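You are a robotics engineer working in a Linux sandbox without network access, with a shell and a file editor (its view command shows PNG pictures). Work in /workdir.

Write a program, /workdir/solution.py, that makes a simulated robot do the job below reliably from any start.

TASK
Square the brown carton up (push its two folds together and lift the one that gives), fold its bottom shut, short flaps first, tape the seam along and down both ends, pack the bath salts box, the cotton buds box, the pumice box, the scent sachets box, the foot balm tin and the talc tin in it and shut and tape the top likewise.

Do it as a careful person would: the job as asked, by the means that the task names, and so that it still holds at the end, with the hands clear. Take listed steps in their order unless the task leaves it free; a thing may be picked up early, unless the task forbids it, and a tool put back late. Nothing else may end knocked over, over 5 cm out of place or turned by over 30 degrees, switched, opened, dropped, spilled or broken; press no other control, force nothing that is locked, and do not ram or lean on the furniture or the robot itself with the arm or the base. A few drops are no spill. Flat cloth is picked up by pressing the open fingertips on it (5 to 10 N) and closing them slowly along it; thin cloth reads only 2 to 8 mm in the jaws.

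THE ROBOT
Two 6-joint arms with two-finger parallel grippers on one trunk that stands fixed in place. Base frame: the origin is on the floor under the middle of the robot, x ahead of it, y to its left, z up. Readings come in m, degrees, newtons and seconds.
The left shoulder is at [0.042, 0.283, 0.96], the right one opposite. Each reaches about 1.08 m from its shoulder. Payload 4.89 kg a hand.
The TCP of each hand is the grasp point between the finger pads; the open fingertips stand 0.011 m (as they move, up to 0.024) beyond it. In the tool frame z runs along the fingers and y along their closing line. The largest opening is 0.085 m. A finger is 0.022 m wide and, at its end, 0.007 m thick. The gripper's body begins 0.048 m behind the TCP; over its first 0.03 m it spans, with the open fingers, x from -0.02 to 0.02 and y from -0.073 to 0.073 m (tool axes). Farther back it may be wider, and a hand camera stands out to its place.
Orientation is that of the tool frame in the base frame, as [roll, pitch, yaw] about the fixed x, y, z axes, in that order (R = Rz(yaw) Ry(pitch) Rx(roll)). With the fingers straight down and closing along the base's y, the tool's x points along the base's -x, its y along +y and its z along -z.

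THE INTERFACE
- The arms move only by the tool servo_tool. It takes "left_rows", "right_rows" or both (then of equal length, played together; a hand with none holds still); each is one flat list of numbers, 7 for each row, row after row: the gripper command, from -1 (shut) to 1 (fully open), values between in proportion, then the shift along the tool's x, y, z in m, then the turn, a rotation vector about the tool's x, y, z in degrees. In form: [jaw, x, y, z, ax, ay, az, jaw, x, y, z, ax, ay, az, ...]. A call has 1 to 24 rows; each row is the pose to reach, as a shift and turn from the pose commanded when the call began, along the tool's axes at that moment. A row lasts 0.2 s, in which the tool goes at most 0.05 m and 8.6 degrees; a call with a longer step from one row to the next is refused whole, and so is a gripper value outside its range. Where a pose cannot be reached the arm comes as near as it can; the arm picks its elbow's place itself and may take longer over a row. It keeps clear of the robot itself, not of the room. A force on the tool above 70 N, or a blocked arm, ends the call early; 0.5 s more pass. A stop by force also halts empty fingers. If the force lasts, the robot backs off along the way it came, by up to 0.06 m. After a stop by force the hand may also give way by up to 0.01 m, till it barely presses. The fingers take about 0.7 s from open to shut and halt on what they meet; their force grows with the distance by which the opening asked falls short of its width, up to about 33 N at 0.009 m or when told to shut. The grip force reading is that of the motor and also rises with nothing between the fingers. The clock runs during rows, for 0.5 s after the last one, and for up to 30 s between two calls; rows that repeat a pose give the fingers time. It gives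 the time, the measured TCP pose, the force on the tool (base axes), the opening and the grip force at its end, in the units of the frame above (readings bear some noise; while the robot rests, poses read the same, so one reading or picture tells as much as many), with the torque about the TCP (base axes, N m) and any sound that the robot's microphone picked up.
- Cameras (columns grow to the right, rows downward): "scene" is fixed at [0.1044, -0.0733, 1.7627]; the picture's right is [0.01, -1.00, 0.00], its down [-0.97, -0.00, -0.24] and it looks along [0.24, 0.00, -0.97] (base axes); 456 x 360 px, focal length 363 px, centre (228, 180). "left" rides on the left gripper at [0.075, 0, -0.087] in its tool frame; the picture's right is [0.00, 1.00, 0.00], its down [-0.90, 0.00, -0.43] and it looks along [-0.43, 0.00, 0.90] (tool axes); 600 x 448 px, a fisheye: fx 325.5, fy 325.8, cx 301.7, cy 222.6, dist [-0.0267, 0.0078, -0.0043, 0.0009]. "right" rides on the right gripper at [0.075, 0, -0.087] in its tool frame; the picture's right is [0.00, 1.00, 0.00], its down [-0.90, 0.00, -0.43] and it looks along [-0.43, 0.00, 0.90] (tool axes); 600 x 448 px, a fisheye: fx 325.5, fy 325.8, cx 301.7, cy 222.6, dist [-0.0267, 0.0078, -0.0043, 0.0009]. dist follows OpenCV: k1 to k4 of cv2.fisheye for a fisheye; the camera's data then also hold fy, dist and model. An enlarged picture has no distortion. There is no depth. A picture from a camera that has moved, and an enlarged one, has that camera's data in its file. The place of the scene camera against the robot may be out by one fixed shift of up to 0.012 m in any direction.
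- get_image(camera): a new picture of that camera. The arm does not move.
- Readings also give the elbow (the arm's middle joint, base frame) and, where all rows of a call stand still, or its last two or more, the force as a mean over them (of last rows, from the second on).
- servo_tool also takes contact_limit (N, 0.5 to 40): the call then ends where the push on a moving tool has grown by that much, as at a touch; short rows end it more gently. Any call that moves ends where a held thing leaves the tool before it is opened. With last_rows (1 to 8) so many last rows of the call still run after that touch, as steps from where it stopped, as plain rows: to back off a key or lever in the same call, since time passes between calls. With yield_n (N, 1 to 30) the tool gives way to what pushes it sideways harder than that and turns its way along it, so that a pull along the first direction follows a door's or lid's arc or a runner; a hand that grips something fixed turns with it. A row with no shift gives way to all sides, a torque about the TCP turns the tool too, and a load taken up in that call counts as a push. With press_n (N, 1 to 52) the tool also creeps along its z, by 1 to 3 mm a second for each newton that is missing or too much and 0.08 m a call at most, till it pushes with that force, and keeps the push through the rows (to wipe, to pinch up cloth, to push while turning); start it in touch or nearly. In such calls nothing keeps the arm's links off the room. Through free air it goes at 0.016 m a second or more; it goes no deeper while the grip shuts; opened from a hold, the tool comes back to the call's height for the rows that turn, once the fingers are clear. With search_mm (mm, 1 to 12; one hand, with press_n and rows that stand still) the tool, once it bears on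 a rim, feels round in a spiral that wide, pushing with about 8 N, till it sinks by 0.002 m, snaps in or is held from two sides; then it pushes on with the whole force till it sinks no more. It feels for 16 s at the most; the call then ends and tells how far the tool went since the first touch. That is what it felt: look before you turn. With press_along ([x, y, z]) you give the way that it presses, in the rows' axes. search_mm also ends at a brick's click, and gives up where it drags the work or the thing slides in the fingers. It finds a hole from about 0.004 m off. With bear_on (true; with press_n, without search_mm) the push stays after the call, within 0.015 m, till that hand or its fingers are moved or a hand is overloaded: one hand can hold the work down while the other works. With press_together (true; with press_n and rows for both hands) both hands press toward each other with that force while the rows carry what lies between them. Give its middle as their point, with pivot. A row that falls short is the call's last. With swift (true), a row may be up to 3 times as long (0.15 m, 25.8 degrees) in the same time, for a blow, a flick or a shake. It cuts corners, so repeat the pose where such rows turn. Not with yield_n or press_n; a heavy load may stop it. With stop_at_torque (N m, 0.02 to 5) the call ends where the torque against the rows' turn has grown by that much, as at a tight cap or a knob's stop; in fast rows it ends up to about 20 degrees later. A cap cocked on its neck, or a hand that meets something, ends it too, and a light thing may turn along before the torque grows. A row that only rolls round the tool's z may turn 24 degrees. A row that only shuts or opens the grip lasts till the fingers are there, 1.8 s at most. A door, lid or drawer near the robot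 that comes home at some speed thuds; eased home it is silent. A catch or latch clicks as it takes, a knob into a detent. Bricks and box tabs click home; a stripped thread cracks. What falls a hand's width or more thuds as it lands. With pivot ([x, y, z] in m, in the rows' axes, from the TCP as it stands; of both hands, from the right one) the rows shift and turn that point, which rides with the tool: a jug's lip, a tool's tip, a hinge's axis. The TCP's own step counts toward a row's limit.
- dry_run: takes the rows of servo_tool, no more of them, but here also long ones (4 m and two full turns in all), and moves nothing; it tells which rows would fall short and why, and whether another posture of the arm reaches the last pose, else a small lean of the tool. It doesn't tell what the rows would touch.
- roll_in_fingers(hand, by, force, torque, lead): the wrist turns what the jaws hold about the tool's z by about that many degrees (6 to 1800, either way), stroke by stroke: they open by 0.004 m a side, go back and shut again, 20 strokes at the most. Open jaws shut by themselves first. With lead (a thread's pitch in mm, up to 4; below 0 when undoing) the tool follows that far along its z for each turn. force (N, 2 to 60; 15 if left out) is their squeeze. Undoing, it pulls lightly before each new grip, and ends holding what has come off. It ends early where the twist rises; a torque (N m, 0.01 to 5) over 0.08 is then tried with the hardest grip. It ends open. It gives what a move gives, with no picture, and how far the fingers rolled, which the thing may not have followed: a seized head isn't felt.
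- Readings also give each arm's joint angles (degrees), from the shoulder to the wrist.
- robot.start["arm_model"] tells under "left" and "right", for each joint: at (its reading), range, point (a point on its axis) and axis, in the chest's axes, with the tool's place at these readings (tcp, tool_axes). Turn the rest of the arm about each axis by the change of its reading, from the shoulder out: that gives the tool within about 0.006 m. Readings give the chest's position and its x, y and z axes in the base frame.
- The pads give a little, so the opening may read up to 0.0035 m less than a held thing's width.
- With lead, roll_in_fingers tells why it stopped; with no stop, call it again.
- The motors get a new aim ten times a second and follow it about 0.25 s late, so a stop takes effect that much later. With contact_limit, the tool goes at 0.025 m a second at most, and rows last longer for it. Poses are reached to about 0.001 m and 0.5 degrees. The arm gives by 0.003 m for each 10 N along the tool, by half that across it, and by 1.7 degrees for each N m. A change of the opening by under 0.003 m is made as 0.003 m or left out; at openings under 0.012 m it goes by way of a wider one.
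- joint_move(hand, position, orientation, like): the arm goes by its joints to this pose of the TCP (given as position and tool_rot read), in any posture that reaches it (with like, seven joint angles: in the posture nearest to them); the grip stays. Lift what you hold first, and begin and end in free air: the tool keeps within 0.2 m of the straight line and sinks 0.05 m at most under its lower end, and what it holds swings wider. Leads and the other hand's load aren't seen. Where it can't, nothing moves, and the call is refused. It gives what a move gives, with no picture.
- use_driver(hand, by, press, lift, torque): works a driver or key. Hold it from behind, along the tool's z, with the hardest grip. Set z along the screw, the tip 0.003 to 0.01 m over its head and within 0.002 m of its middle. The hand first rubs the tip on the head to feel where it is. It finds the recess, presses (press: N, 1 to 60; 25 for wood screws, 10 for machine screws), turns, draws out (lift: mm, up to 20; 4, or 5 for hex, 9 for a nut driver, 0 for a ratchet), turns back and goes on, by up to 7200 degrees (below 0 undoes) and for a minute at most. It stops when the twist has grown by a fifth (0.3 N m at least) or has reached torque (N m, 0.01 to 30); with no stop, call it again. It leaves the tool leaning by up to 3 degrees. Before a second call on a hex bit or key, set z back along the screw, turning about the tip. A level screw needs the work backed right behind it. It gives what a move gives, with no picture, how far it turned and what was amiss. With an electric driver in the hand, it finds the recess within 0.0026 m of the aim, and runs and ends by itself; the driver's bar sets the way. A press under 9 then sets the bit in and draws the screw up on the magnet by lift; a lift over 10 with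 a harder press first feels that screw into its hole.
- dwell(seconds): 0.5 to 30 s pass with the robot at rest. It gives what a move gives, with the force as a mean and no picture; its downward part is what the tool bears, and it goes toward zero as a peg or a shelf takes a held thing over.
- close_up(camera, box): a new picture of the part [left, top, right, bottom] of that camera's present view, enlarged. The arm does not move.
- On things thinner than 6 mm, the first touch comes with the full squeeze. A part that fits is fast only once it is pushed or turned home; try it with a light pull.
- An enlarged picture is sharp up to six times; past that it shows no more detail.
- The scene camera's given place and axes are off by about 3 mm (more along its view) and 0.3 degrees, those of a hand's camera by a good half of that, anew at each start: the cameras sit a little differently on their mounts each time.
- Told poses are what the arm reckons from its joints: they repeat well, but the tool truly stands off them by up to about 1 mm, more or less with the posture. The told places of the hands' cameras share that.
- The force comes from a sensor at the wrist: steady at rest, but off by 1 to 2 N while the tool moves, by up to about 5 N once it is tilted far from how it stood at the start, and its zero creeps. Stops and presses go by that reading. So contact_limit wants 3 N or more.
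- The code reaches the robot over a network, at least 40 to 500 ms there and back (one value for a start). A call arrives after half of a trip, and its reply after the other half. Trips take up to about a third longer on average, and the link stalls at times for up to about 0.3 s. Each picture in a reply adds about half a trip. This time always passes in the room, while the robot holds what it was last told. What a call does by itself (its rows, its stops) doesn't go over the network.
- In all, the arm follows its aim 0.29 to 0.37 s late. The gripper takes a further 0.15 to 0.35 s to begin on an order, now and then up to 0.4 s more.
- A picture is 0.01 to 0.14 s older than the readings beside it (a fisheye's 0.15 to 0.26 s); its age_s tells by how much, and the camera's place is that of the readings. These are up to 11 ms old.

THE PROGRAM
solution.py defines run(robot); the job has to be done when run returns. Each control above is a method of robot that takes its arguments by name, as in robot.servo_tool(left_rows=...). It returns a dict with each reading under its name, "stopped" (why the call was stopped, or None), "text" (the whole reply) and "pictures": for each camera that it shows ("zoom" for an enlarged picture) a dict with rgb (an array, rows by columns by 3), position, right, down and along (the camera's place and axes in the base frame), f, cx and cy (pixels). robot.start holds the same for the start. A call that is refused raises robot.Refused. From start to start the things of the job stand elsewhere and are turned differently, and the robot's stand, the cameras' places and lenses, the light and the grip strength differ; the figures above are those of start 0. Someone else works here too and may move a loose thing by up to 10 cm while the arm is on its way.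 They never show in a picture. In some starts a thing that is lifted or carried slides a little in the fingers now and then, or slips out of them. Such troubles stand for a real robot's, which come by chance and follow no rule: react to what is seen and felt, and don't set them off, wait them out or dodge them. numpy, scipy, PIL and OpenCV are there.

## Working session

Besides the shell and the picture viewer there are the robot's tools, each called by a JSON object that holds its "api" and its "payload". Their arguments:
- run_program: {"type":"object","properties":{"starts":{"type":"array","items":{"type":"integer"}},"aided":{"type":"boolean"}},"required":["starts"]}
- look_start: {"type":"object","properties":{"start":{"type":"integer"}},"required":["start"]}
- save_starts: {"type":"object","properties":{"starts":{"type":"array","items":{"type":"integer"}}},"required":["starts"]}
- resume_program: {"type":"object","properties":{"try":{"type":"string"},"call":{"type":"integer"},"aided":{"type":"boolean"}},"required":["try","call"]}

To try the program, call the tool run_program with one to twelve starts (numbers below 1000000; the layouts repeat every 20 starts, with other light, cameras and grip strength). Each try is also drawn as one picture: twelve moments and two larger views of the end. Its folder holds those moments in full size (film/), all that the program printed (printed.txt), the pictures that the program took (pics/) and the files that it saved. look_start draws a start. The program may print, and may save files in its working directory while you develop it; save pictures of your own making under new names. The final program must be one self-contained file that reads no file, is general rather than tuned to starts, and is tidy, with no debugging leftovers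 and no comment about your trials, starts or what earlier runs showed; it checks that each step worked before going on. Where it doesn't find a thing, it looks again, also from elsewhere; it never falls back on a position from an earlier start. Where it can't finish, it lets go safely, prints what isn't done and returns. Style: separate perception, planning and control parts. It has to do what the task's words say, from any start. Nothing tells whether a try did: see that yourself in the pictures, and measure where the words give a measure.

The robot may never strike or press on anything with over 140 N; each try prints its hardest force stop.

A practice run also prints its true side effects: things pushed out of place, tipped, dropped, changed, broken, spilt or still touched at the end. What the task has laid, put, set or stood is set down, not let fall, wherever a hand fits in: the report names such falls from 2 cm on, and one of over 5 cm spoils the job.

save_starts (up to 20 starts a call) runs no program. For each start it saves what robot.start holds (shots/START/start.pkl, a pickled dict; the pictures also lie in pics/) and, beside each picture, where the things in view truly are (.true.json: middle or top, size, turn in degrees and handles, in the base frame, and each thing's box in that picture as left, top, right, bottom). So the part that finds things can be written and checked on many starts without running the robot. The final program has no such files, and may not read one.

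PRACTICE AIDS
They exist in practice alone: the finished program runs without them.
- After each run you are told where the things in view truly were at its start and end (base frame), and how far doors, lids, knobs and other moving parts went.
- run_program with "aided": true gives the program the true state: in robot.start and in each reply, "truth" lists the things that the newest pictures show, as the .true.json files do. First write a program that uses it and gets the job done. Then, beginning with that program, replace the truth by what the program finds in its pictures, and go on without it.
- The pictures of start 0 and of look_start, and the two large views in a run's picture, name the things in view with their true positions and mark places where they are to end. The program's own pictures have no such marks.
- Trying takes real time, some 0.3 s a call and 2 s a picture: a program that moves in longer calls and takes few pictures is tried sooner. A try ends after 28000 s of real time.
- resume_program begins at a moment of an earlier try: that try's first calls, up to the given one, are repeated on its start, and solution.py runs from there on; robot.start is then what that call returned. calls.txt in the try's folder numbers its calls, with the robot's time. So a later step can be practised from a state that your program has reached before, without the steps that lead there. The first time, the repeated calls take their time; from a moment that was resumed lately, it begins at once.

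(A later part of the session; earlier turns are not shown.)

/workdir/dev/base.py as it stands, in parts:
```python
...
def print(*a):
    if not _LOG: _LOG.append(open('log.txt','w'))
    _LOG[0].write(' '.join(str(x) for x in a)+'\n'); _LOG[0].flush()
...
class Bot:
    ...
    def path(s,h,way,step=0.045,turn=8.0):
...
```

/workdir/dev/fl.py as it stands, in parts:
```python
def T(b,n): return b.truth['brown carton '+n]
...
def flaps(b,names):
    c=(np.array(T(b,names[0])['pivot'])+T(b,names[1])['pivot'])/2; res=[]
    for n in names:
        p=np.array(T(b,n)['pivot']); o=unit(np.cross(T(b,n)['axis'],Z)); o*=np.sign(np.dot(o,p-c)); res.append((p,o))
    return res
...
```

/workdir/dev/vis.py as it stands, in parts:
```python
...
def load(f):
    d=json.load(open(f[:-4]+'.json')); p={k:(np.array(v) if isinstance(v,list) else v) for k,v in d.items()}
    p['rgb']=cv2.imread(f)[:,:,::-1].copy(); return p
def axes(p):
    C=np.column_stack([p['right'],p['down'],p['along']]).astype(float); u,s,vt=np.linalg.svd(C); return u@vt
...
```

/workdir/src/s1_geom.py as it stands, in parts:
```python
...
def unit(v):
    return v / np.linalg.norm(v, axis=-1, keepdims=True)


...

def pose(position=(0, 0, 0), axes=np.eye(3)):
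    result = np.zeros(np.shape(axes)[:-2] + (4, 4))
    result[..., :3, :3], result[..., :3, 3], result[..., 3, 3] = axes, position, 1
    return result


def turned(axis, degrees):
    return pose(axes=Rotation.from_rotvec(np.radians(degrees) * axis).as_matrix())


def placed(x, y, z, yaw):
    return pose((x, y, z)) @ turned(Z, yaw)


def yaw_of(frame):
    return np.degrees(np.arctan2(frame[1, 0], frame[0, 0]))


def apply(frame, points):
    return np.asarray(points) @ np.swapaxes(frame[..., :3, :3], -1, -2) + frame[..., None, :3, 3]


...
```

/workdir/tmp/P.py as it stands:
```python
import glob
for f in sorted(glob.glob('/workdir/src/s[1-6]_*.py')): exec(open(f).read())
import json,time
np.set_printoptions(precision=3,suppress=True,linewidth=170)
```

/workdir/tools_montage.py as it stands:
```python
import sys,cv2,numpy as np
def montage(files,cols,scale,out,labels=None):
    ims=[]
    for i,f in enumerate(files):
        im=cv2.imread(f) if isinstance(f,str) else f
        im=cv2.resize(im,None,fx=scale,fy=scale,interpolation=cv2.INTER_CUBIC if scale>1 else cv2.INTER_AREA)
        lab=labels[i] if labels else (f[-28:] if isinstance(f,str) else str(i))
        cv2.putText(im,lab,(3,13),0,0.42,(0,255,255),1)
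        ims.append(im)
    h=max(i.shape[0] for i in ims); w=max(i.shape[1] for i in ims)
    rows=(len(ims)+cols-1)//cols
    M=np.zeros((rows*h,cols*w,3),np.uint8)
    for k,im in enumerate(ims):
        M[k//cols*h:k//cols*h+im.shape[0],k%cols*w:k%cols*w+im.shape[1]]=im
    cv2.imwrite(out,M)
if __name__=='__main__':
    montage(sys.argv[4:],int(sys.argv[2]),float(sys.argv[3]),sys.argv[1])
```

View /workdir/tmp/m.png

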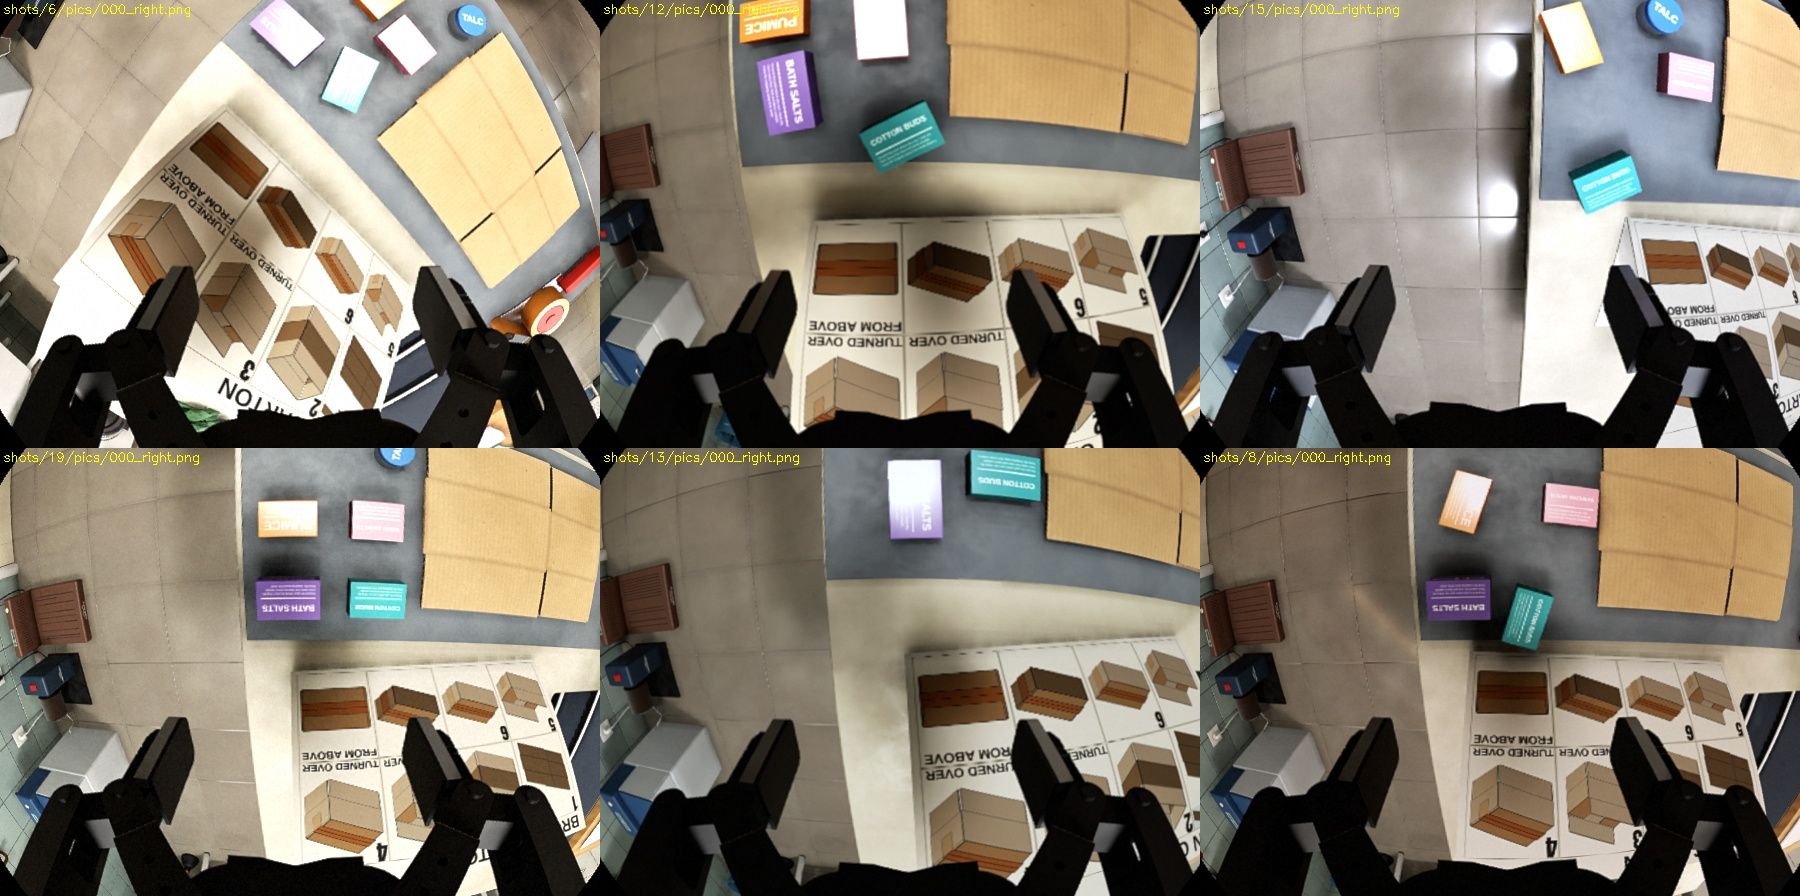

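```bash
cd /workdir && cat > src/s2_things.py <<'E'
# ======================================================================================
# The things
# ======================================================================================

Box = namedtuple("Box", "frame half")
Colour = namedtuple("Colour", "hue depth glossy")    # depth: the saturation that counts in full
BROWN, RED, DARK = Colour(36, 0.19, False), Colour(3, 0.25, False), Colour(None, 0, False)

# The packing board. Its frame has x away from the robot.
BOARD_Z = 0.748
BOARD_HALF = np.array([0.17, 0.43])

# The carton, measured between its creases. Flat, its frame has the fold that gives at +x.
HALF_LENGTH, HALF_WIDTH, HALF_HEIGHT = 0.11, 0.075, 0.051
FLAP, CARD = 0.076, 0.003
SHORT_DROP = 0.004      # the short flaps hinge this much nearer to the middle than the long ones
SPRING_BACK = 0.57      # a crease keeps this share of its greatest bend
FLAT_HALF = np.array([HALF_LENGTH + HALF_WIDTH, HALF_HEIGHT + FLAP])

# The tape gun lies on its side. Its frame has x from the handle to the head and z up.
GUN_HALF = np.array([0.154, 0.063, 0.029])
GUN_GRIP = np.array([-0.042, -0.0165, 0.0])
GUN_ROLL = np.array([0.036, 0.011, 0.0])
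GUN_ROLLER, ROLLER_RADIUS = np.array([0.1412, -0.0497, 0.0]), 0.012
HANDLE_WIDTH = 0.022

# The goods. Their frames lie in the middle of their bases, with x along their lengths.
Good = namedtuple("Good", "size round colour")
GOODS = {
    "bath salts box": Good(np.array([0.078, 0.050, 0.036]), False, Colour(277, 0.11, True)),
    "cotton buds box": Good(np.array([0.072, 0.046, 0.032]), False, Colour(176, 0.14, True)),
    "pumice box": Good(np.array([0.070, 0.044, 0.028]), False, Colour(33, 0.22, True)),
    "scent sachets box": Good(np.array([0.064, 0.048, 0.030]), False, Colour(352, 0.09, True)),
    "foot balm tin": Good(np.array([0.050, 0.050, 0.030]), True, Colour(118, 0.15, True)),
    "talc tin": Good(np.array([0.044, 0.044, 0.038]), True, Colour(213, 0.15, True)),
}

# A hand fits into the carton only along its centre line, so the goods go there in three stacks.
STACKS = {-0.0640: ("bath salts box", "pumice box"),
          0.0025: ("talc tin", "foot balm tin"),
          0.0665: ("cotton buds box", "scent sachets box")}


class Carton(namedtuple("Carton", "x y yaw skew roll top bottom")):
    """The opened carton: its place, how far it is out of square, and how it is rolled about the seam.

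    roll is 0 when upright; top and bottom tell how far the short and the long flaps are folded in.
    """

    def height(self):
        """Height of its middle over the board."""
        if self.roll % 180:
            return CARD + HALF_WIDTH * cos(self.skew)
        under = self.top if self.roll % 360 else self.bottom
        return HALF_HEIGHT + max(CARD, FLAP * cos(under[1]) - 0.001)

    def frame(self):
        """An upright frame at its middle, with x along the seam toward the right hand's end."""
        return placed(self.x, self.y, BOARD_Z + self.height(), self.yaw)

    def mouth(self):
        """The same frame, raised to the creases of the upper long flaps."""
        return self.frame() @ pose(HALF_HEIGHT * Z)

    def folded(self, short, long):
        return self._replace(**{"bottom" if self.roll % 360 else "top": (short, long)})

    def faces(self):
        across = turned(Z, self.skew)[:3, 1]
        ends, sides = (HALF_LENGTH + 0.002) * X, (HALF_WIDTH + 0.002) * across
        faces = []
        for kind, middle, half, out in ((0, ends, sides, np.cross(across, Z)), (1, sides, ends, Y)):
            height = HALF_HEIGHT + 0.002 - (0 if kind else SHORT_DROP)
            for side in (1, -1):
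                bottom, top = ([side * middle + up * height, side * middle + up * (height + FLAP * cos(flaps[kind]))
                                - side * out * FLAP * sin(flaps[kind])] for up, flaps in ((-Z, self.bottom), (Z, self.top)))
                faces += [(a - half, a + half, b + half, b - half) for a, b in (bottom, top, (bottom[0], top[0]))]
        return apply(self.frame() @ turned(X, self.roll), faces)

    def box(self):
        return bounds(self.frame(), self.faces())


def bounds(frame, faces):
    """The least box along the axes of a frame that holds some faces."""
    points = apply(np.linalg.inv(frame), faces.reshape(-1, 3))
    return Box(frame @ pose((points.max(0) + points.min(0)) / 2), np.ptp(points, axis=0) / 2)


def prism(middle, half, height, sides=4):
    """The faces of an upright block, or with more sides of a drum, that stands on middle."""
    angles = (np.arange(sides) + 0.5) * 360 / sides
    ring = np.column_stack([cos(angles) * half[0], sin(angles) * half[1], 0 * angles]) / cos(180 / sides)
    following, up = np.roll(ring, 1, 0), height * Z
    return middle + np.concatenate([np.stack([ring, following, following + up, ring + up], 1),
                                    np.stack([ring, following, 0 * ring, 0 * ring], 1) + up])


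def good_faces(name):
    good = GOODS[name]
    return prism(0 * Z, good.size / 2, good.size[2], 14 if good.round else 4)


BOARD_FACES = prism(0 * Z, BOARD_HALF, 0.0)
FLAT_FACES = prism(0 * Z, FLAT_HALF, 3 * CARD)
GUN_RED_FACES = np.concatenate([prism(np.array([-0.0895, GUN_GRIP[1], -0.013]), (0.063, 0.0105), 0.026),
                                prism(GUN_ROLL + 0.026 * Z, (0.037, 0.037), 0.0, 14)])


E
cat > src/s3_see.py <<'E'
# ======================================================================================
# Perception
# ======================================================================================

CHROMA = np.array([[1, 0], [-0.5, 0.866], [-0.5, -0.866]], np.float32)
COARSE, FINE = (0.04, 0.025, 0.012), (0.012, 0.006, 0.004, 0.004)    # how far edges are sought, round by round
Found = namedtuple("Found", "thing support")    # support: the share of its outline that the pictures show


class View:
    """A picture with its camera. What the arms hide in it reads as NaN."""

    def __init__(self, picture, balls, board=None):
        self.origin = np.array(picture["position"], float)
        self.axes = Rotation.from_matrix(np.column_stack([picture[axis] for axis in ("right", "down", "along")])).as_matrix()
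        self.focal = np.array([picture["f"], picture.get("fy", picture["f"])])
        self.centre = np.array([picture["cx"], picture["cy"]]) - 0.5
        self.warp = picture["dist"] if picture.get("model") == "fisheye" else None
        self.rgb = cv2.GaussianBlur(np.float32(picture["rgb"]), (0, 0), 0.7)
        self.tint, self.grey, self.cache = np.zeros(2, np.float32), 130.0, {}
        hidden = np.uint8(self.rgb.max(-1) < 12) | self.cover(self.rims(balls))
        self.rgb[cv2.dilate(hidden, np.ones((5, 5), np.uint8)) > 0] = np.nan
        if board is not None:
            self.balance(board)

    def project(self, points):
        local = (points - self.origin) @ self.axes
        if self.warp is None:
            return self.centre + self.focal * local[..., :2] / np.maximum(local[..., 2:], 0.01)
        aside = np.linalg.norm(local[..., :2], axis=-1, keepdims=True) + 1e-9
        angle = np.minimum(np.arctan2(aside, local[..., 2:]), 1.9)
        angle = angle * (1 + sum(k * angle ** (2 * power + 2) for power, k in enumerate(self.warp)))
        return self.centre + self.focal * angle * local[..., :2] / aside

    def rims(self, balls):
        """The outlines of those balls that lie before the camera, as rings of directions."""
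        away = balls[:, :3] - self.origin
        distance = np.linalg.norm(away, axis=-1)
        before = (distance > balls[:, 3] + 0.01) & (away @ self.axes[:, 2] > 0.1 * distance)
        ahead, spread = unit(away[before])[:, None], (balls[:, 3] / distance)[before, None, None]
        first, angles = unit(np.cross(ahead, (0.3, 0.9, 0.1))), np.arange(0, 360, 30)[:, None]
        ring = first * cos(angles) + np.cross(ahead, first) * sin(angles)
        return self.origin + ahead * np.sqrt(1 - spread ** 2) + ring * spread

    def cover(self, polygons):
        mask = np.zeros(self.rgb.shape[:2], np.uint8)
        for polygon in np.int32(np.clip(self.project(polygons), -3000, 3000) * 16):
            cv2.fillPoly(mask, [polygon], 1, shift=4)
        return mask

    def hide(self, faces):
        """Leave out the part of the picture that shows some known thing."""
        self.rgb[cv2.dilate(self.cover(outline(faces).reshape(len(faces), -1, 3)), np.ones((7, 7), np.uint8)) > 0] = np.nan
        self.cache.clear()

    def balance(self, board):
        """Take the grey board as the measure of the light's colour and strength."""
        colours = self.colours(apply(board, grid(BOARD_HALF - 0.01, 0.015))).reshape(-1, 3)
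        colours = colours[np.linalg.norm(np.nan_to_num(chroma(colours), nan=1), axis=-1) < 0.08]
        if len(colours) > 30:
            self.tint, self.grey = np.median(chroma(colours), 0), np.median(colours)
            self.cache.clear()

    def colours(self, points):
        return sample(self.rgb, self.project(points))

    def likeness(self, colour):
        """An image of how much each pixel is of a colour, from 0 to 1; gloss may turn it white."""
        if colour not in self.cache:
            if colour.hue is None:
                value = 1.6 - self.rgb.mean(-1) / 140
            else:
                along, off = np.moveaxis((chroma(self.rgb) - self.tint) @ np.float32(turned(Z, colour.hue)[:2, :2]), -1, 0)
                value = (along - np.abs(off) * (1.5 if colour.glossy else 1.0)) / colour.depth
            if colour.glossy:
                value = np.maximum(value, 0) + np.clip((self.rgb.min(-1) - self.grey - 25) / max(215 - self.grey, 40), 0, 1)
            self.cache[colour] = np.float32(np.clip(value, 0, 1))
        return self.cache[colour]

    def edges(self, points, colour, reach):
        """Seek the thing's edge across the outline of a model, given as points round each face.

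        Gives which points were used, their normals in metres for each pixel, and the gaps (NaN: no edge).
        """
        pixels = self.project(points)
        normals = unit(np.gradient(pixels, axis=2)[..., ::-1] * (1, -1) + 1e-9).reshape(-1, 2)
        pixels, mask = pixels.reshape(-1, 2), np.float32(self.cover(points.reshape(len(points), -1, 3)))
        sides = sample(mask, pixels - 2.5 * normals) - sample(mask, pixels + 2.5 * normals)
        image = self.likeness(colour)
        used = np.flatnonzero((np.abs(np.nan_to_num(sides)) > 0.9) & np.isfinite(sample(image, pixels)))
        if not len(used):
            return used, np.zeros((0, 2)), np.zeros(0)
        normals = normals[used] * np.sign(sides[used])[:, None]
        scale = np.linalg.norm(points.reshape(-1, 3)[used] - self.origin, axis=-1)[:, None] / self.focal[0]
        shares = np.linspace(-1, 1, 41)
        places = pixels[used, None] + (shares * reach / scale)[..., None] * normals[:, None]
        width = (np.maximum(1.5, reach / scale / 20) * normals)[:, None]
        drops = np.nan_to_num(sample(image, places - width) - sample(image, places + width))
        best = np.argmax(drops * (1 - 0.4 * np.abs(shares)), -1)
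        strong = drops[np.arange(len(used)), best] > 0.2
        return used, normals * scale, np.where(strong, shares[best] * reach, np.nan)


def chroma(rgb):
    return rgb @ CHROMA / (rgb.sum(-1, keepdims=True) + 12)


def sample(image, pixels):
    places = np.float32(pixels).reshape(-1, pixels.shape[-2], 2)
    values = cv2.remap(image, places, None, cv2.INTER_LINEAR, borderValue=(np.nan,) * 3)
    return values.reshape(pixels.shape[:-1] + image.shape[2:])


def grid(half, step):
    """Points on a level rectangle round the origin."""
    xs, ys = np.meshgrid(np.arange(-half[0], half[0] + 1e-6, step), np.arange(-half[1], half[1] + 1e-6, step), indexing="ij")
    return np.stack([xs, ys, 0 * xs], -1)


def mean_seen(values, axis=0):
    """The mean of what is not hidden, or NaN."""
    count = np.isfinite(values).sum(axis)
    return np.nansum(values, axis) / np.where(count, count, np.nan)


def outline(faces, count=10):
    shares = np.linspace(0.02, 0.98, count)[:, None]
    return faces[:, :, None] * (1 - shares) + np.roll(faces, -1, 1)[:, :, None] * shares


def fit(views, faces_at, values, colour, reaches):
    """Move a model onto the edges in some pictures. Its values are x, y and any number of angles."""
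    values = np.array(values, float)
    steps = np.diag([0.001, 0.001] + [0.5] * (len(values) - 2))
    for reach in reaches:
        points = outline(faces_at(values))
        nudged = np.array([outline(faces_at(values + step)).reshape(-1, 3) for step in steps])
        slopes, gaps = [], []
        for view in views:
            used, normals, gap = view.edges(points, colour, reach)
            motion = view.project(nudged[:, used]) - view.project(points.reshape(-1, 3)[used])
            slopes.append((motion * normals).sum(-1).T)
            gaps.append(gap)
        slopes, gaps = np.concatenate(slopes), np.concatenate(gaps)
        count, slopes, gaps = len(gaps), slopes[np.isfinite(gaps)], gaps[np.isfinite(gaps)]
        change, left = np.zeros(len(values)), 0 * gaps
        for _ in range(4):
            weighted = slopes / (1 + (4 * left / reach) ** 2)[:, None]
            change = np.linalg.solve(weighted.T @ slopes + 1e-6 * np.eye(len(values)), weighted.T @ gaps)
            left = gaps - slopes @ change
        values += change @ steps
    return Found(values, np.sum(np.abs(left) < 0.001 + 0.35 * reach) / (count + 8))


def best_fit(views, faces_at, starts, colour):
    """Fit roughly from each of the starts, then finely from the best of them."""
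    if len(starts) > 1:
        rough = sorted((fit(views, faces_at, start, colour, COARSE) for start in starts), key=lambda found: -found.support)
        starts = [found.thing for found in rough[:3]]
    return max((fit(views, faces_at, start, colour, FINE) for start in starts), key=lambda found: found.support)


def find_rigid(views, faces, colour, frames):
    """Find a rigid thing on the board, beginning at some likely frames."""
    level = frames[0][2, 3]

    def frame_at(values):
        return placed(values[0], values[1], level, values[2])

    found = best_fit(views, lambda values: apply(frame_at(values), faces), [(*f[:2, 3], yaw_of(f)) for f in frames], colour)
    return Found(frame_at(found.thing), found.support)


def densest(views, colour, area, half, size):
    """The place in a level area where the pictures show most of a colour over a patch of some size."""
    step = size / 12
    points = apply(area, grid(half, step))
    plain = colour._replace(glossy=False)
    share = np.nan_to_num(mean_seen([sample(view.likeness(plain), view.project(points)) for view in views]))
    share = cv2.blur(np.float32(share) ** 2, (12, 12), borderType=cv2.BORDER_CONSTANT)
    return points[np.unravel_index(np.argmax(share), share.shape)]


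def around(frame, alongs=(0,), acrosses=(0,), yaws=(0,)):
    return [frame @ placed(x, y, 0, yaw) for x, y, yaw in product(alongs, acrosses, yaws)]


def search_flat(views):
    """The flat carton anywhere before the robot, not yet knowing which fold gives."""
    place = densest(views, BROWN, pose((0.6, 0.1, BOARD_Z)), (0.45, 0.65), 0.22)
    return find_rigid(views, FLAT_FACES, BROWN, around(pose(place), (-0.04, 0.04), (-0.04, 0.04), range(0, 180, 30)))


def giving_fold_ahead(views, flat):
    """Turn the flat carton's frame so that the slots between the upper flaps lie at its +x."""
    def darkness(x):
        points = [[(x + shift, side * y, 3 * CARD) for y in np.linspace(0.062, 0.118, 12)]
                  for shift in np.linspace(-0.012, 0.012, 25) for side in (1, -1)]
        lines = np.array([np.nan_to_num(view.colours(apply(flat, points)).mean(-1), nan=np.inf) for view in views])
        lines = np.median(lines, -1).reshape(len(views), -1, 2)
        usual = np.median(lines, 1)
        return np.sum(1 - lines.min(1)[np.isfinite(usual)] / usual[np.isfinite(usual)])

    slot = HALF_LENGTH - HALF_WIDTH
    return flat if darkness(slot) >= darkness(-slot) else flat @ turned(Z, 180)


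def find_board(views, flat):
    """The dark board under the flat carton."""
    guess = flat @ turned(Z, 90 if flat[0, 1] > 0 else -90)
    return find_rigid(views, BOARD_FACES, DARK, around(guess, (-0.05, 0, 0.05), np.arange(-0.18, 0.19, 0.06), (-12, 0, 12)))


def search_gun(views, board):
    level = board @ pose(GUN_HALF[2] * Z)
    hub = densest(views, RED, level @ pose(0.026 * Z), BOARD_HALF + 0.05, 0.055)
    frames = [placed(hub[0], hub[1], level[2, 3], yaw) @ pose(-GUN_ROLL) for yaw in range(0, 360, 20)]
    return find_rigid(views, GUN_RED_FACES, RED, frames)


def search_good(views, board, name):
    good = GOODS[name]
    place = densest(views, good.colour, board @ pose(good.size[2] * Z), BOARD_HALF + 0.02, good.size[1])
    frames = around(pose((place[0], place[1], BOARD_Z)), yaws=(0, 0) if good.round else range(0, 180, 30))
    return find_rigid(views, good_faces(name), good.colour, frames)


def find_carton(views, carton, wide=False):
    """The opened carton near where it is thought to be; its skew is sought while no flap holds it."""
    count = 3 if any(carton.top + carton.bottom) else 4

    def carton_at(values):
        return Carton(*values, *carton[count:])

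    shifts = product((-0.1, -0.05, 0, 0.05, 0.1), (-0.1, -0.05, 0, 0.05, 0.1), (-15, 15)) if wide else [(0, 0, 0)] * 2
    starts = [np.add(carton[:count], (*shift, 0)[:count]) for shift in shifts]
    found = best_fit(views, lambda values: carton_at(values).faces(), starts, BROWN)
    return Found(carton_at(found.thing), found.support)


E
sed -i 's/for f in sorted(glob.glob(.*/for f in sorted(glob.glob("\/workdir\/src\/s[1-8]_*.py")): exec(compile(open(f).read(),f,"exec"))/' tmp/P.py
cat > tmp/pt.py <<'E'
exec(open('tmp/P.py').read())
import pickle
L=json.load(open('tmp/layouts.json'))
def balls_of(r):
    out=[]
    for h in HANDS:
        a=Arm(h,np.delete(r[h+'_joint angles'],2),r[h+'_opening']); out+= [a.links,a.end]
    return np.concatenate(out)
def draw(view,faces,im=None,col=(0,255,0)):
    if im is None: im=np.nan_to_num(view.rgb[:,:,::-1],nan=60).astype(np.uint8).copy()
    for poly in view.project(outline(faces).reshape(len(faces),-1,3)): cv2.polylines(im,[np.int32(np.clip(poly,-3000,3000)*16)],True,col,1,cv2.LINE_AA,4)
    return im
def loadpic(f):
    d=json.load(open(f[:-4]+'.json')); d['rgb']=cv2.imread(f)[:,:,::-1].copy(); return d
def err(frame,t,sym=180):
    return '%.0f,%.0f,%.1f'%((frame[0,3]-t['centre'][0])*1e3,(frame[1,3]-t['centre'][1])*1e3,(yaw_of(frame)-t['yaw']+sym/2)%sym-sym/2)
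E
cat > tmp/pt1.py <<'E'
exec(open('tmp/pt.py').read())
import sys; sys.path.insert(0,'.')
from tools_montage import montage
ims=[]
for k in range(20):
    s=pickle.load(open(f'shots/{k}/start.pkl','rb')); t0=time.time(); B=balls_of(s); V=[View(p,B) for p in s['pictures'].values()]; sc=[v for v in V if v.warp is None]
    f=search_flat(sc); t1=time.time(); flat=giving_fold_ahead(V,f.thing); b=find_board(sc,flat); t2=time.time()
    for v in V: v.balance(b.thing)
    g=search_gun(sc,b.thing); T=L[str(k)]; im=draw(sc[0],apply(flat,FLAT_FACES)); draw(sc[0],apply(b.thing,BOARD_FACES),im); draw(sc[0],apply(g.thing,GUN_RED_FACES),im)
    line='%d flat %.2f %.0f board %.2f gun %.2f %s'%(k,f.support,yaw_of(flat),b.support,g.support,err(g.thing,T['red tape gun'],360) if 'red tape gun' in T else '')
    for v in V: v.hide(apply(flat,FLAT_FACES)); v.hide(apply(g.thing,prism(-GUN_HALF[2]*Z,GUN_HALF,0.058)))
    for n in GOODS:
        r=search_good(sc,b.thing,n); draw(sc[0],apply(r.thing,good_faces(n)),im); line+=' | %.2f %s'%(r.support,err(r.thing,T[n],1e-3 if GOODS[n].round else 180) if n in T else '?')
    print(line,'t %.1f %.1f %.1f'%(t1-t0,t2-t1,time.time()-t2)); ims.append(im)
montage(ims,5,0.85,'tmp/m.png')
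E
python3 tmp/pt1.py
```

```text
0 flat 0.84 89 board 0.81 gun 0.87 12,6,-1.7 | 0.86 11,5,-3.7 | 0.92 12,4,-0.8 | 0.77 11,3,10.1 | 0.83 11,4,-0.6 | 0.97 10,3,-0.0 | 0.97 10,3,-0.0 t 0.1 0.1 0.4
1 flat 0.88 79 board 0.68 gun 0.92 18,50,-80.1 | 0.88 -3,2,0.7 | 0.81 -4,4,-4.8 | 0.86 -2,2,2.0 | 0.33 -87,574,-25.5 | 0.88 -3,3,0.0 | 0.18 259,22,0.0 t 0.1 0.1 0.4
2 flat 0.90 45 board 0.73 gun 0.91  | 0.83 9,10,-2.3 | 0.90 10,8,-1.6 | 0.92 11,7,0.4 | 0.86 11,7,0.1 | 0.95 11,6,0.0 | 0.15 180,-172,0.0 t 0.1 0.1 0.4
3 flat 0.89 -103 board 0.61 gun 0.87 15,-28,38.3 | 0.94 -0,-9,0.6 | 0.87 0,-9,3.4 | 0.73 224,599,13.2 | 0.91 -1,-8,-0.3 | 0.91 -2,-8,-0.0 | 0.93 -2,-8,0.0 t 0.1 0.1 0.4
4 flat 0.91 90 board 0.81 gun 0.91 53,34,-130.7 | 0.85 6,-10,0.9 | 0.79 4,-5,-1.5 | 0.76 -73,692,-29.8 | 0.66 13,-15,-83.4 | 0.92 6,-9,0.0 | 0.97 4,-10,0.0 t 0.1 0.1 0.4
5 flat 0.90 90 board 0.79 gun 0.82 58,51,-120.0 | 0.90 17,2,-1.5 | 0.76 18,3,-3.8 | 0.53 149,696,-6.8 | 0.45 159,552,12.2 | 0.97 16,2,0.0 | 0.97 16,3,0.0 t 0.1 0.1 0.4
6 flat 0.85 44 board 0.78 gun 0.91  | 0.93 -11,3,-2.6 | 0.92 -10,4,0.9 | 0.17 421,516,-7.1 | 0.16 353,484,82.5 | 0.97 -11,6,0.0 | 0.14 82,-140,-0.0 t 0.1 0.1 0.4
7 flat 0.90 45 board 0.80 gun 0.91  | 0.89 2,10,-3.8 | 0.89 1,7,-0.7 | 0.85 1,8,0.7 | 0.93 0,9,-1.0 | 0.91 1,10,-0.0 | 0.15 184,-128,-0.0 t 0.1 0.1 0.4
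8 flat 0.93 90 board 0.76 gun 0.66 59,41,-142.7 | 0.80 -0,6,-7.8 | 0.74 -0,6,2.5 | 0.61 134,655,-42.2 | 0.51 120,544,-58.9 | 0.96 -1,6,-0.0 | 0.03 256,7,0.0 t 0.1 0.1 0.4
9 flat 0.84 90 board 0.71 gun 0.85 61,22,-170.7 | 0.21 -303,633,-0.1 | 0.74 -7,-6,-4.0 | 0.06 134,456,-40.3 | 0.64 -7,-12,89.6 | 0.26 171,192,0.0 | 0.33 241,574,-0.0 t 0.1 0.1 0.3
10 flat 0.74 44 board 0.52 gun 0.31  | 0.00 349,528,43.0 | 0.91 10,-1,1.1 | 0.17 223,-62,81.6 | 0.76 8,-1,-9.1 | 0.00 496,360,0.0 | 0.11 194,-126,-0.0 t 0.1 0.1 0.4
11 flat 0.83 90 board 0.68 gun 0.81 -6,-18,-0.3 | 0.67 -4,-13,0.0 | 0.57 -14,-21,19.3 | 0.80 -3,-10,5.4 | 0.64 -2,-11,-4.3 | 0.91 -2,-13,-0.0 | 0.96 -1,-13,0.0 t 0.1 0.1 0.4
12 flat 0.95 90 board 0.68 gun 0.71 28,45,-109.3 | 0.88 -5,1,0.0 | 0.71 -8,1,-1.9 | 0.67 97,654,-87.5 | 0.15 -138,571,22.6 | 0.94 -6,-1,-0.0 | 0.98 -6,0,-0.0 t 0.1 0.1 0.4
13 flat 0.73 92 board 0.60 gun 0.95 2,-10,1.2 | 0.81 8,-22,-2.0 | 0.92 7,-23,-6.1 | 0.87 8,-21,0.2 | 0.67 4,-35,24.1 | 0.00 -113,588,-0.0 | 0.36 225,8,-0.0 t 0.1 0.1 0.4
14 flat 0.87 45 board 0.73 gun 0.97 76,-14,-153.4 | 0.96 7,8,0.0 | 0.85 7,9,1.6 | 0.65 601,366,36.6 | 0.68 328,542,-55.7 | 0.97 8,7,0.0 | 0.96 7,9,-0.0 t 0.1 0.1 0.4
15 flat 0.65 90 board 0.65 gun 0.95  | 0.80 2,-4,1.8 | 0.11 34,132,63.0 | 0.33 -92,704,-21.6 | 0.42 -121,565,-79.4 | 0.17 43,786,-0.0 | 0.00 7,67,0.0 t 0.1 0.1 0.4
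16 flat 0.78 90 board 0.84 gun 0.37 3,-8,176.9 | 0.81 14,-12,-86.9 | 0.81 -1,1,4.0 | 0.93 -0,-1,-1.3 | 0.75 1,-2,5.4 | 0.85 -0,0,-0.0 | 0.81 0,-2,-0.0 t 0.1 0.1 0.4
17 flat 0.71 90 board 0.60 gun 0.92 19,6,-1.6 | 0.89 15,8,-0.6 | 0.87 17,8,-0.4 | 0.88 16,9,-1.5 | 0.89 16,8,0.9 | 0.97 18,9,-0.0 | 0.89 17,9,0.0 t 0.1 0.1 0.4
18 flat 0.95 90 board 0.53 gun 0.92 -1,4,-1.9 | 0.87 -3,2,-2.7 | 0.86 -3,4,-3.9 | 0.85 -2,1,4.3 | 0.90 -2,5,-0.9 | 0.96 -2,4,0.0 | 0.96 -1,4,-0.0 t 0.1 0.1 0.4
19 flat 0.81 91 board 0.58 gun 0.99  | 0.00 -171,639,-90.0 | 0.89 13,-16,-0.5 | 0.24 209,96,78.1 | 0.80 11,-13,-1.6 | 0.25 3,510,-0.0 | 0.64 10,-13,0.0 t 0.1 0.1 0.4
```

View /workdir/tmp/m.png

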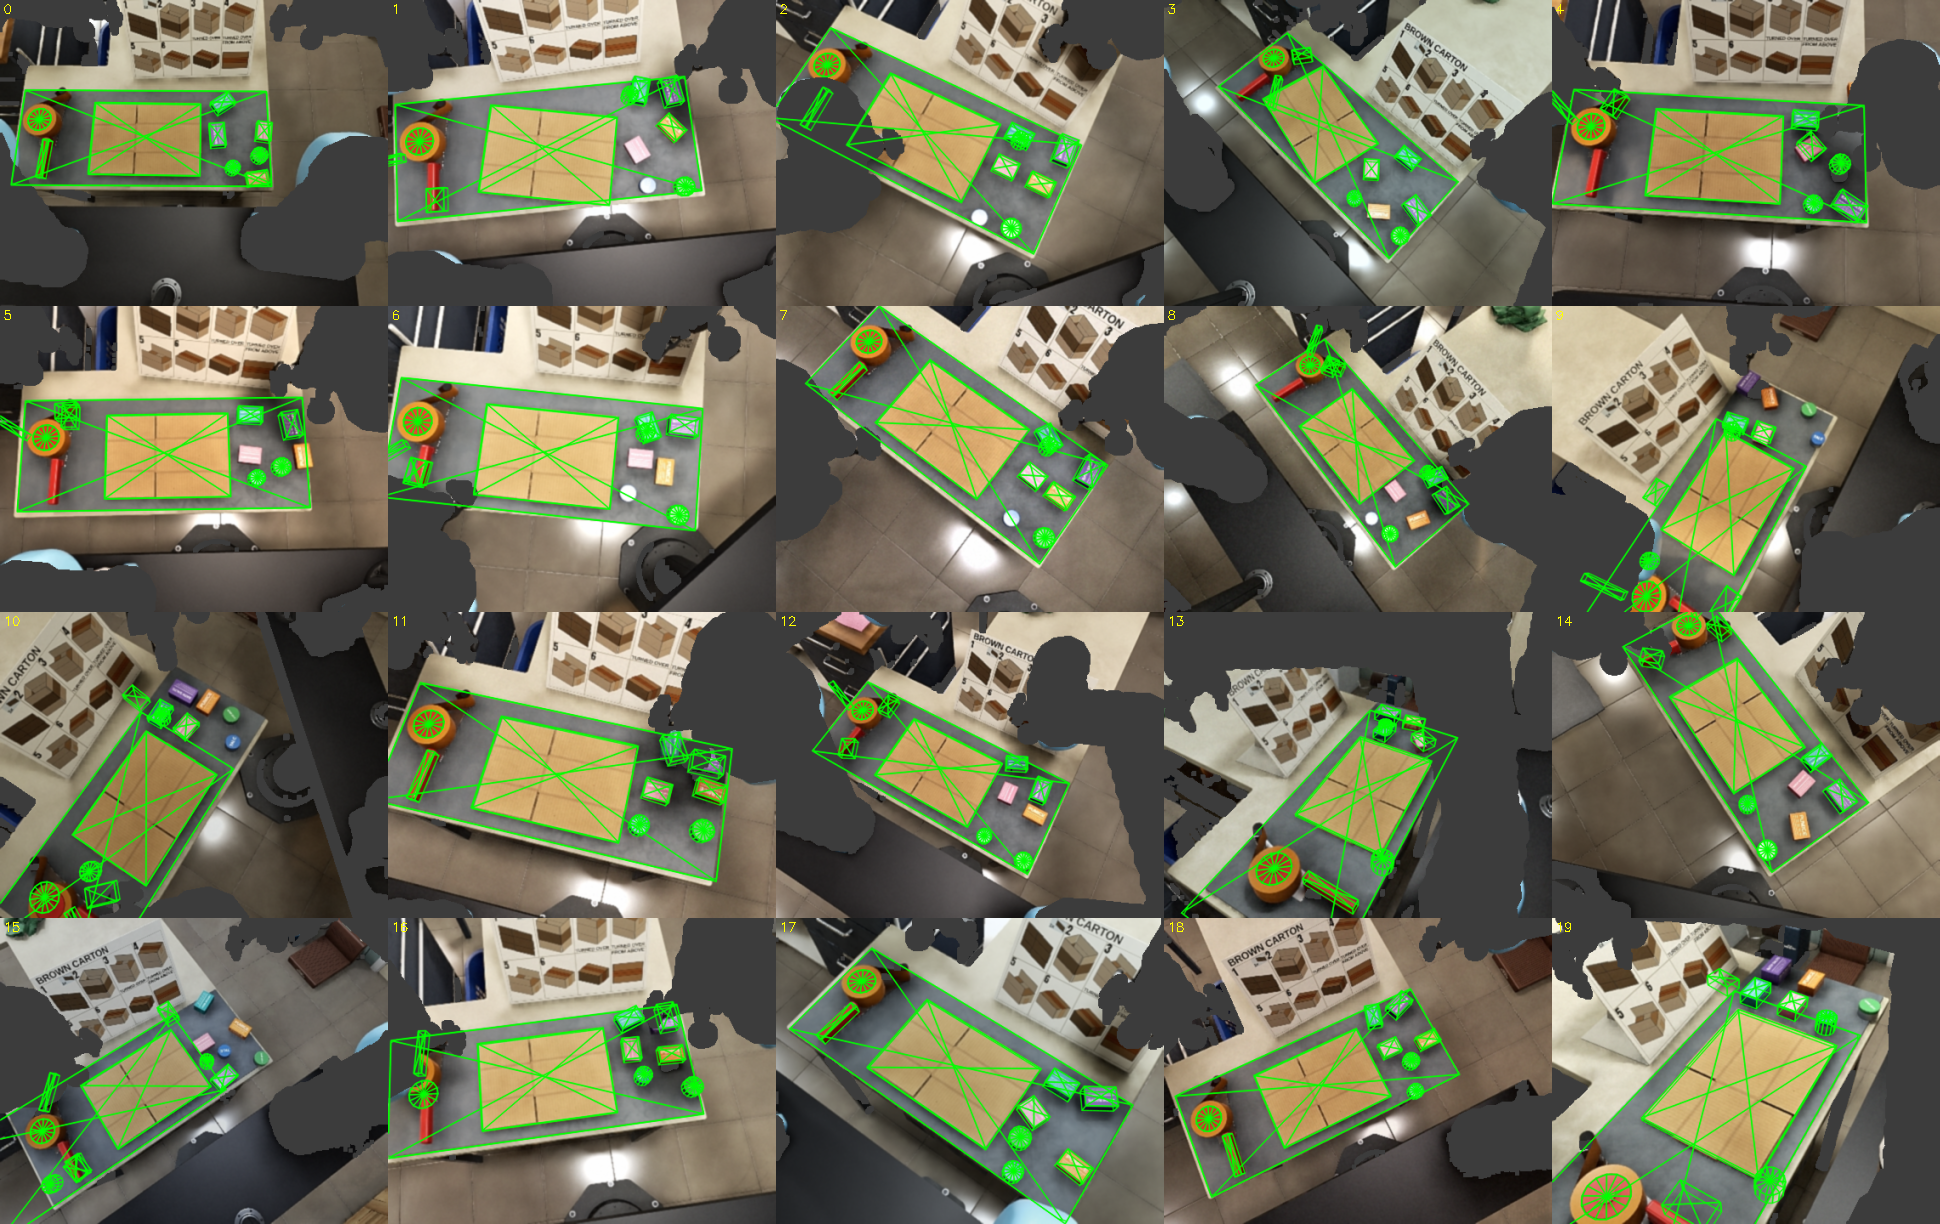

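```bash
cd /workdir && python3 - <<'E'
s=open('src/s3_see.py').read()
s=s.replace('''Found = namedtuple("Found", "thing support")    # support: the share of its outline that the pictures show''',
'''Found = namedtuple("Found", "thing support merit")    # support: the share of its outline that the pictures bear out''')
old=s[s.index("        slopes, gaps = [], []\n"):s.index("def find_rigid")]
new='''        lengths = np.linalg.norm(np.gradient(points, axis=2), axis=-1).ravel()
        parts = []
        for view in views:
            used, normals, gaps = view.edges(points, colour, reach)
            motion = view.project(nudged[:, used]) - view.project(points.reshape(-1, 3)[used])
            parts.append(np.column_stack([lengths[used], gaps, (motion * normals).sum(-1).T]))
        parts = np.concatenate(parts)
        in_view, parts = parts[:, 0].sum(), parts[np.isfinite(parts[:, 1])]
        weights, gaps, slopes = parts[:, 0], parts[:, 1], parts[:, 2:]
        change, left = np.zeros(len(values)), 0 * gaps
        for _ in range(4):
            weighted = slopes * (weights / (1 + (4 * left / reach) ** 2))[:, None]
            change = np.linalg.solve(weighted.T @ slopes + 2e-9 * np.eye(len(values)), weighted.T @ gaps)
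            left = gaps - slopes @ change
        values += change @ steps
    met = weights[np.abs(left) < 0.001 + 0.3 * reach].sum()
    return Found(values, met / (in_view + 0.03), met - (in_view - met) / 2)


def best_fit(views, faces_at, starts, colour):
    """Fit roughly from each of the starts, then finely from the best of them."""
    if len(starts) > 1:
        rough = sorted((fit(views, faces_at, start, colour, COARSE) for start in starts), key=lambda found: -found.merit)
        starts = [found.thing for found in rough[:4]]
    return max((fit(views, faces_at, start, colour, FINE) for start in starts), key=lambda found: found.merit)


'''
s=s.replace(old,new)
s=s.replace("return Found(frame_at(found.thing), found.support)","return found._replace(thing=frame_at(found.thing))")
s=s.replace("return Found(carton_at(found.thing), found.support)","return found._replace(thing=carton_at(found.thing))")
open('src/s3_see.py','w').write(s)
E
python3 tmp/pt1.py | cut -c1-230
```

```text
0 flat 0.84 90 board 0.85 gun 0.83 12,6,-1.4 | 0.82 11,5,-3.1 | 0.93 12,4,-1.0 | 0.69 10,3,8.7 | 0.77 11,4,-3.5 | 0.92 10,3,0.0 | 0.96 10,4,0.0 t 0.1 0.2 0.5
1 flat 0.87 79 board 0.79 gun 0.80 -4,7,-1.2 | 0.91 -3,2,2.2 | 0.74 -4,4,-4.4 | 0.84 -2,1,-0.2 | 0.96 -3,5,1.6 | 0.87 -3,2,0.0 | 0.19 260,21,0.0 t 0.1 0.2 0.4
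2 flat 0.97 45 board 0.84 gun 0.81  | 0.85 10,9,-1.2 | 0.89 11,8,-1.2 | 0.63 543,391,-81.1 | 0.80 11,7,-1.9 | 0.87 11,6,-0.0 | 0.09 181,-171,0.0 t 0.1 0.1 0.4
3 flat 0.92 -103 board 0.83 gun 0.75 -0,-6,-2.1 | 0.94 -1,-9,0.2 | 0.90 0,-9,2.4 | 0.89 -1,-8,-5.4 | 0.87 -1,-8,-1.6 | 0.89 -2,-8,0.0 | 0.90 -2,-9,0.0 t 0.1 0.2 0.4
4 flat 0.91 90 board 0.94 gun 0.78 0,-9,-1.0 | 0.82 6,-9,0.6 | 0.85 4,-5,-2.7 | 0.40 -175,828,-62.4 | 0.61 13,-15,-83.9 | 0.89 6,-9,0.0 | 0.93 4,-10,0.0 t 0.1 0.1 0.4
5 flat 0.92 90 board 0.86 gun 0.83 12,6,-1.1 | 0.92 17,2,-0.9 | 0.88 19,2,5.2 | 0.60 16,-0,3.0 | 0.32 5,-104,-79.6 | 0.93 16,2,0.0 | 0.96 16,3,0.0 t 0.1 0.2 0.4
6 flat 0.86 44 board 0.83 gun 0.83  | 0.92 -11,3,-1.4 | 0.89 -11,4,4.8 | 0.79 -11,5,-0.4 | 0.88 -10,6,3.6 | 0.93 -11,6,0.0 | 0.12 77,-137,-0.0 t 0.1 0.1 0.4
7 flat 0.94 45 board 0.87 gun 0.81  | 0.92 2,10,-2.1 | 0.84 -0,7,4.9 | 0.87 2,8,-4.7 | 0.90 1,9,-0.0 | 0.85 1,10,0.0 | 0.10 184,-128,0.0 t 0.1 0.1 0.4
8 flat 0.96 90 board 0.81 gun 0.55 0,7,-0.9 | 0.79 -1,6,-5.9 | 0.66 -0,6,3.3 | 0.81 -1,5,0.5 | 0.88 -0,4,-1.9 | 0.93 -1,6,0.0 | 0.01 232,3,0.0 t 0.1 0.2 0.4
9 flat 0.79 90 board 0.82 gun 0.67 -9,-3,0.3 | 0.86 -11,0,7.6 | 0.74 -7,-6,-2.4 | 0.55 -10,-7,-4.6 | 0.53 33,-129,29.1 | 0.84 -10,-3,-0.0 | 0.81 -9,-4,-0.0 t 0.1 0.1 0.4
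10 flat 0.70 45 board 0.70 gun 0.28  | 0.91 9,-1,-1.4 | 0.93 10,-1,1.2 | 0.93 8,0,-4.5 | 0.73 9,-1,-7.5 | 0.85 6,1,0.0 | 0.86 6,2,0.0 t 0.1 0.1 0.4
11 flat 0.95 91 board 0.85 gun 0.79 -6,-18,-0.4 | 0.70 -8,-11,2.7 | 0.51 -14,-26,62.0 | 0.80 -3,-10,2.8 | 0.71 -0,-14,7.0 | 0.88 -2,-13,-0.0 | 0.93 -1,-12,0.0 t 0.1 0.1 0.4
12 flat 0.97 90 board 0.80 gun 0.53 1,9,4.4 | 0.85 -5,1,-0.6 | 0.74 -8,2,-8.3 | 0.84 -4,1,1.7 | 0.87 -6,0,-0.3 | 0.93 -6,-1,-0.0 | 0.96 -6,0,0.0 t 0.1 0.2 0.4
13 flat 0.76 91 board 0.70 gun 0.86 2,-10,1.1 | 0.82 7,-22,2.8 | 0.88 6,-22,1.4 | 0.92 9,-21,8.6 | 0.82 101,-224,-52.5 | 0.21 124,828,0.0 | 0.27 264,-141,0.0 t 0.1 0.1 0.4
14 flat 0.89 45 board 0.81 gun 0.78 6,8,-1.4 | 0.96 7,8,0.1 | 0.86 7,9,1.0 | 0.85 7,7,-1.1 | 0.72 8,8,2.4 | 0.91 8,6,-0.0 | 0.94 7,8,-0.0 t 0.1 0.1 0.4
15 flat 0.90 90 board 0.85 gun 0.87  | 0.67 4,-7,-6.2 | 0.85 -4,-2,-0.2 | 0.90 2,-5,4.1 | 0.93 2,-4,-0.4 | 0.80 4,-2,0.0 | 0.88 3,-5,0.0 t 0.1 0.2 0.4
16 flat 0.86 90 board 0.96 gun 0.32 -6,8,-158.2 | 0.84 -1,1,4.0 | 0.86 -2,1,-0.3 | 0.91 0,-1,-5.4 | 0.68 2,-2,5.9 | 0.82 -0,0,-0.0 | 0.74 0,-2,0.0 t 0.1 0.1 0.4
17 flat 0.91 90 board 0.51 gun 0.85 19,7,-1.7 | 0.89 15,8,-1.1 | 0.85 17,8,0.3 | 0.92 16,9,-1.1 | 0.88 16,8,0.8 | 0.94 18,9,-0.0 | 0.82 16,9,-0.0 t 0.1 0.2 0.4
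18 flat 0.99 90 board 0.58 gun 0.85 -1,4,-1.7 | 0.92 -3,2,-2.7 | 0.83 -3,4,-3.3 | 0.95 -3,1,0.5 | 0.91 -2,5,-1.2 | 0.93 -2,4,0.0 | 0.95 -1,4,0.0 t 0.1 0.2 0.4
19 flat 0.79 90 board 0.78 gun 0.90  | 0.76 13,-19,-2.8 | 0.94 14,-16,-2.3 | 0.85 14,-20,-0.2 | 0.79 11,-13,-3.4 | 0.60 11,-13,-0.0 | 0.60 10,-13,-0.0 t 0.1 0.1 0.4
```

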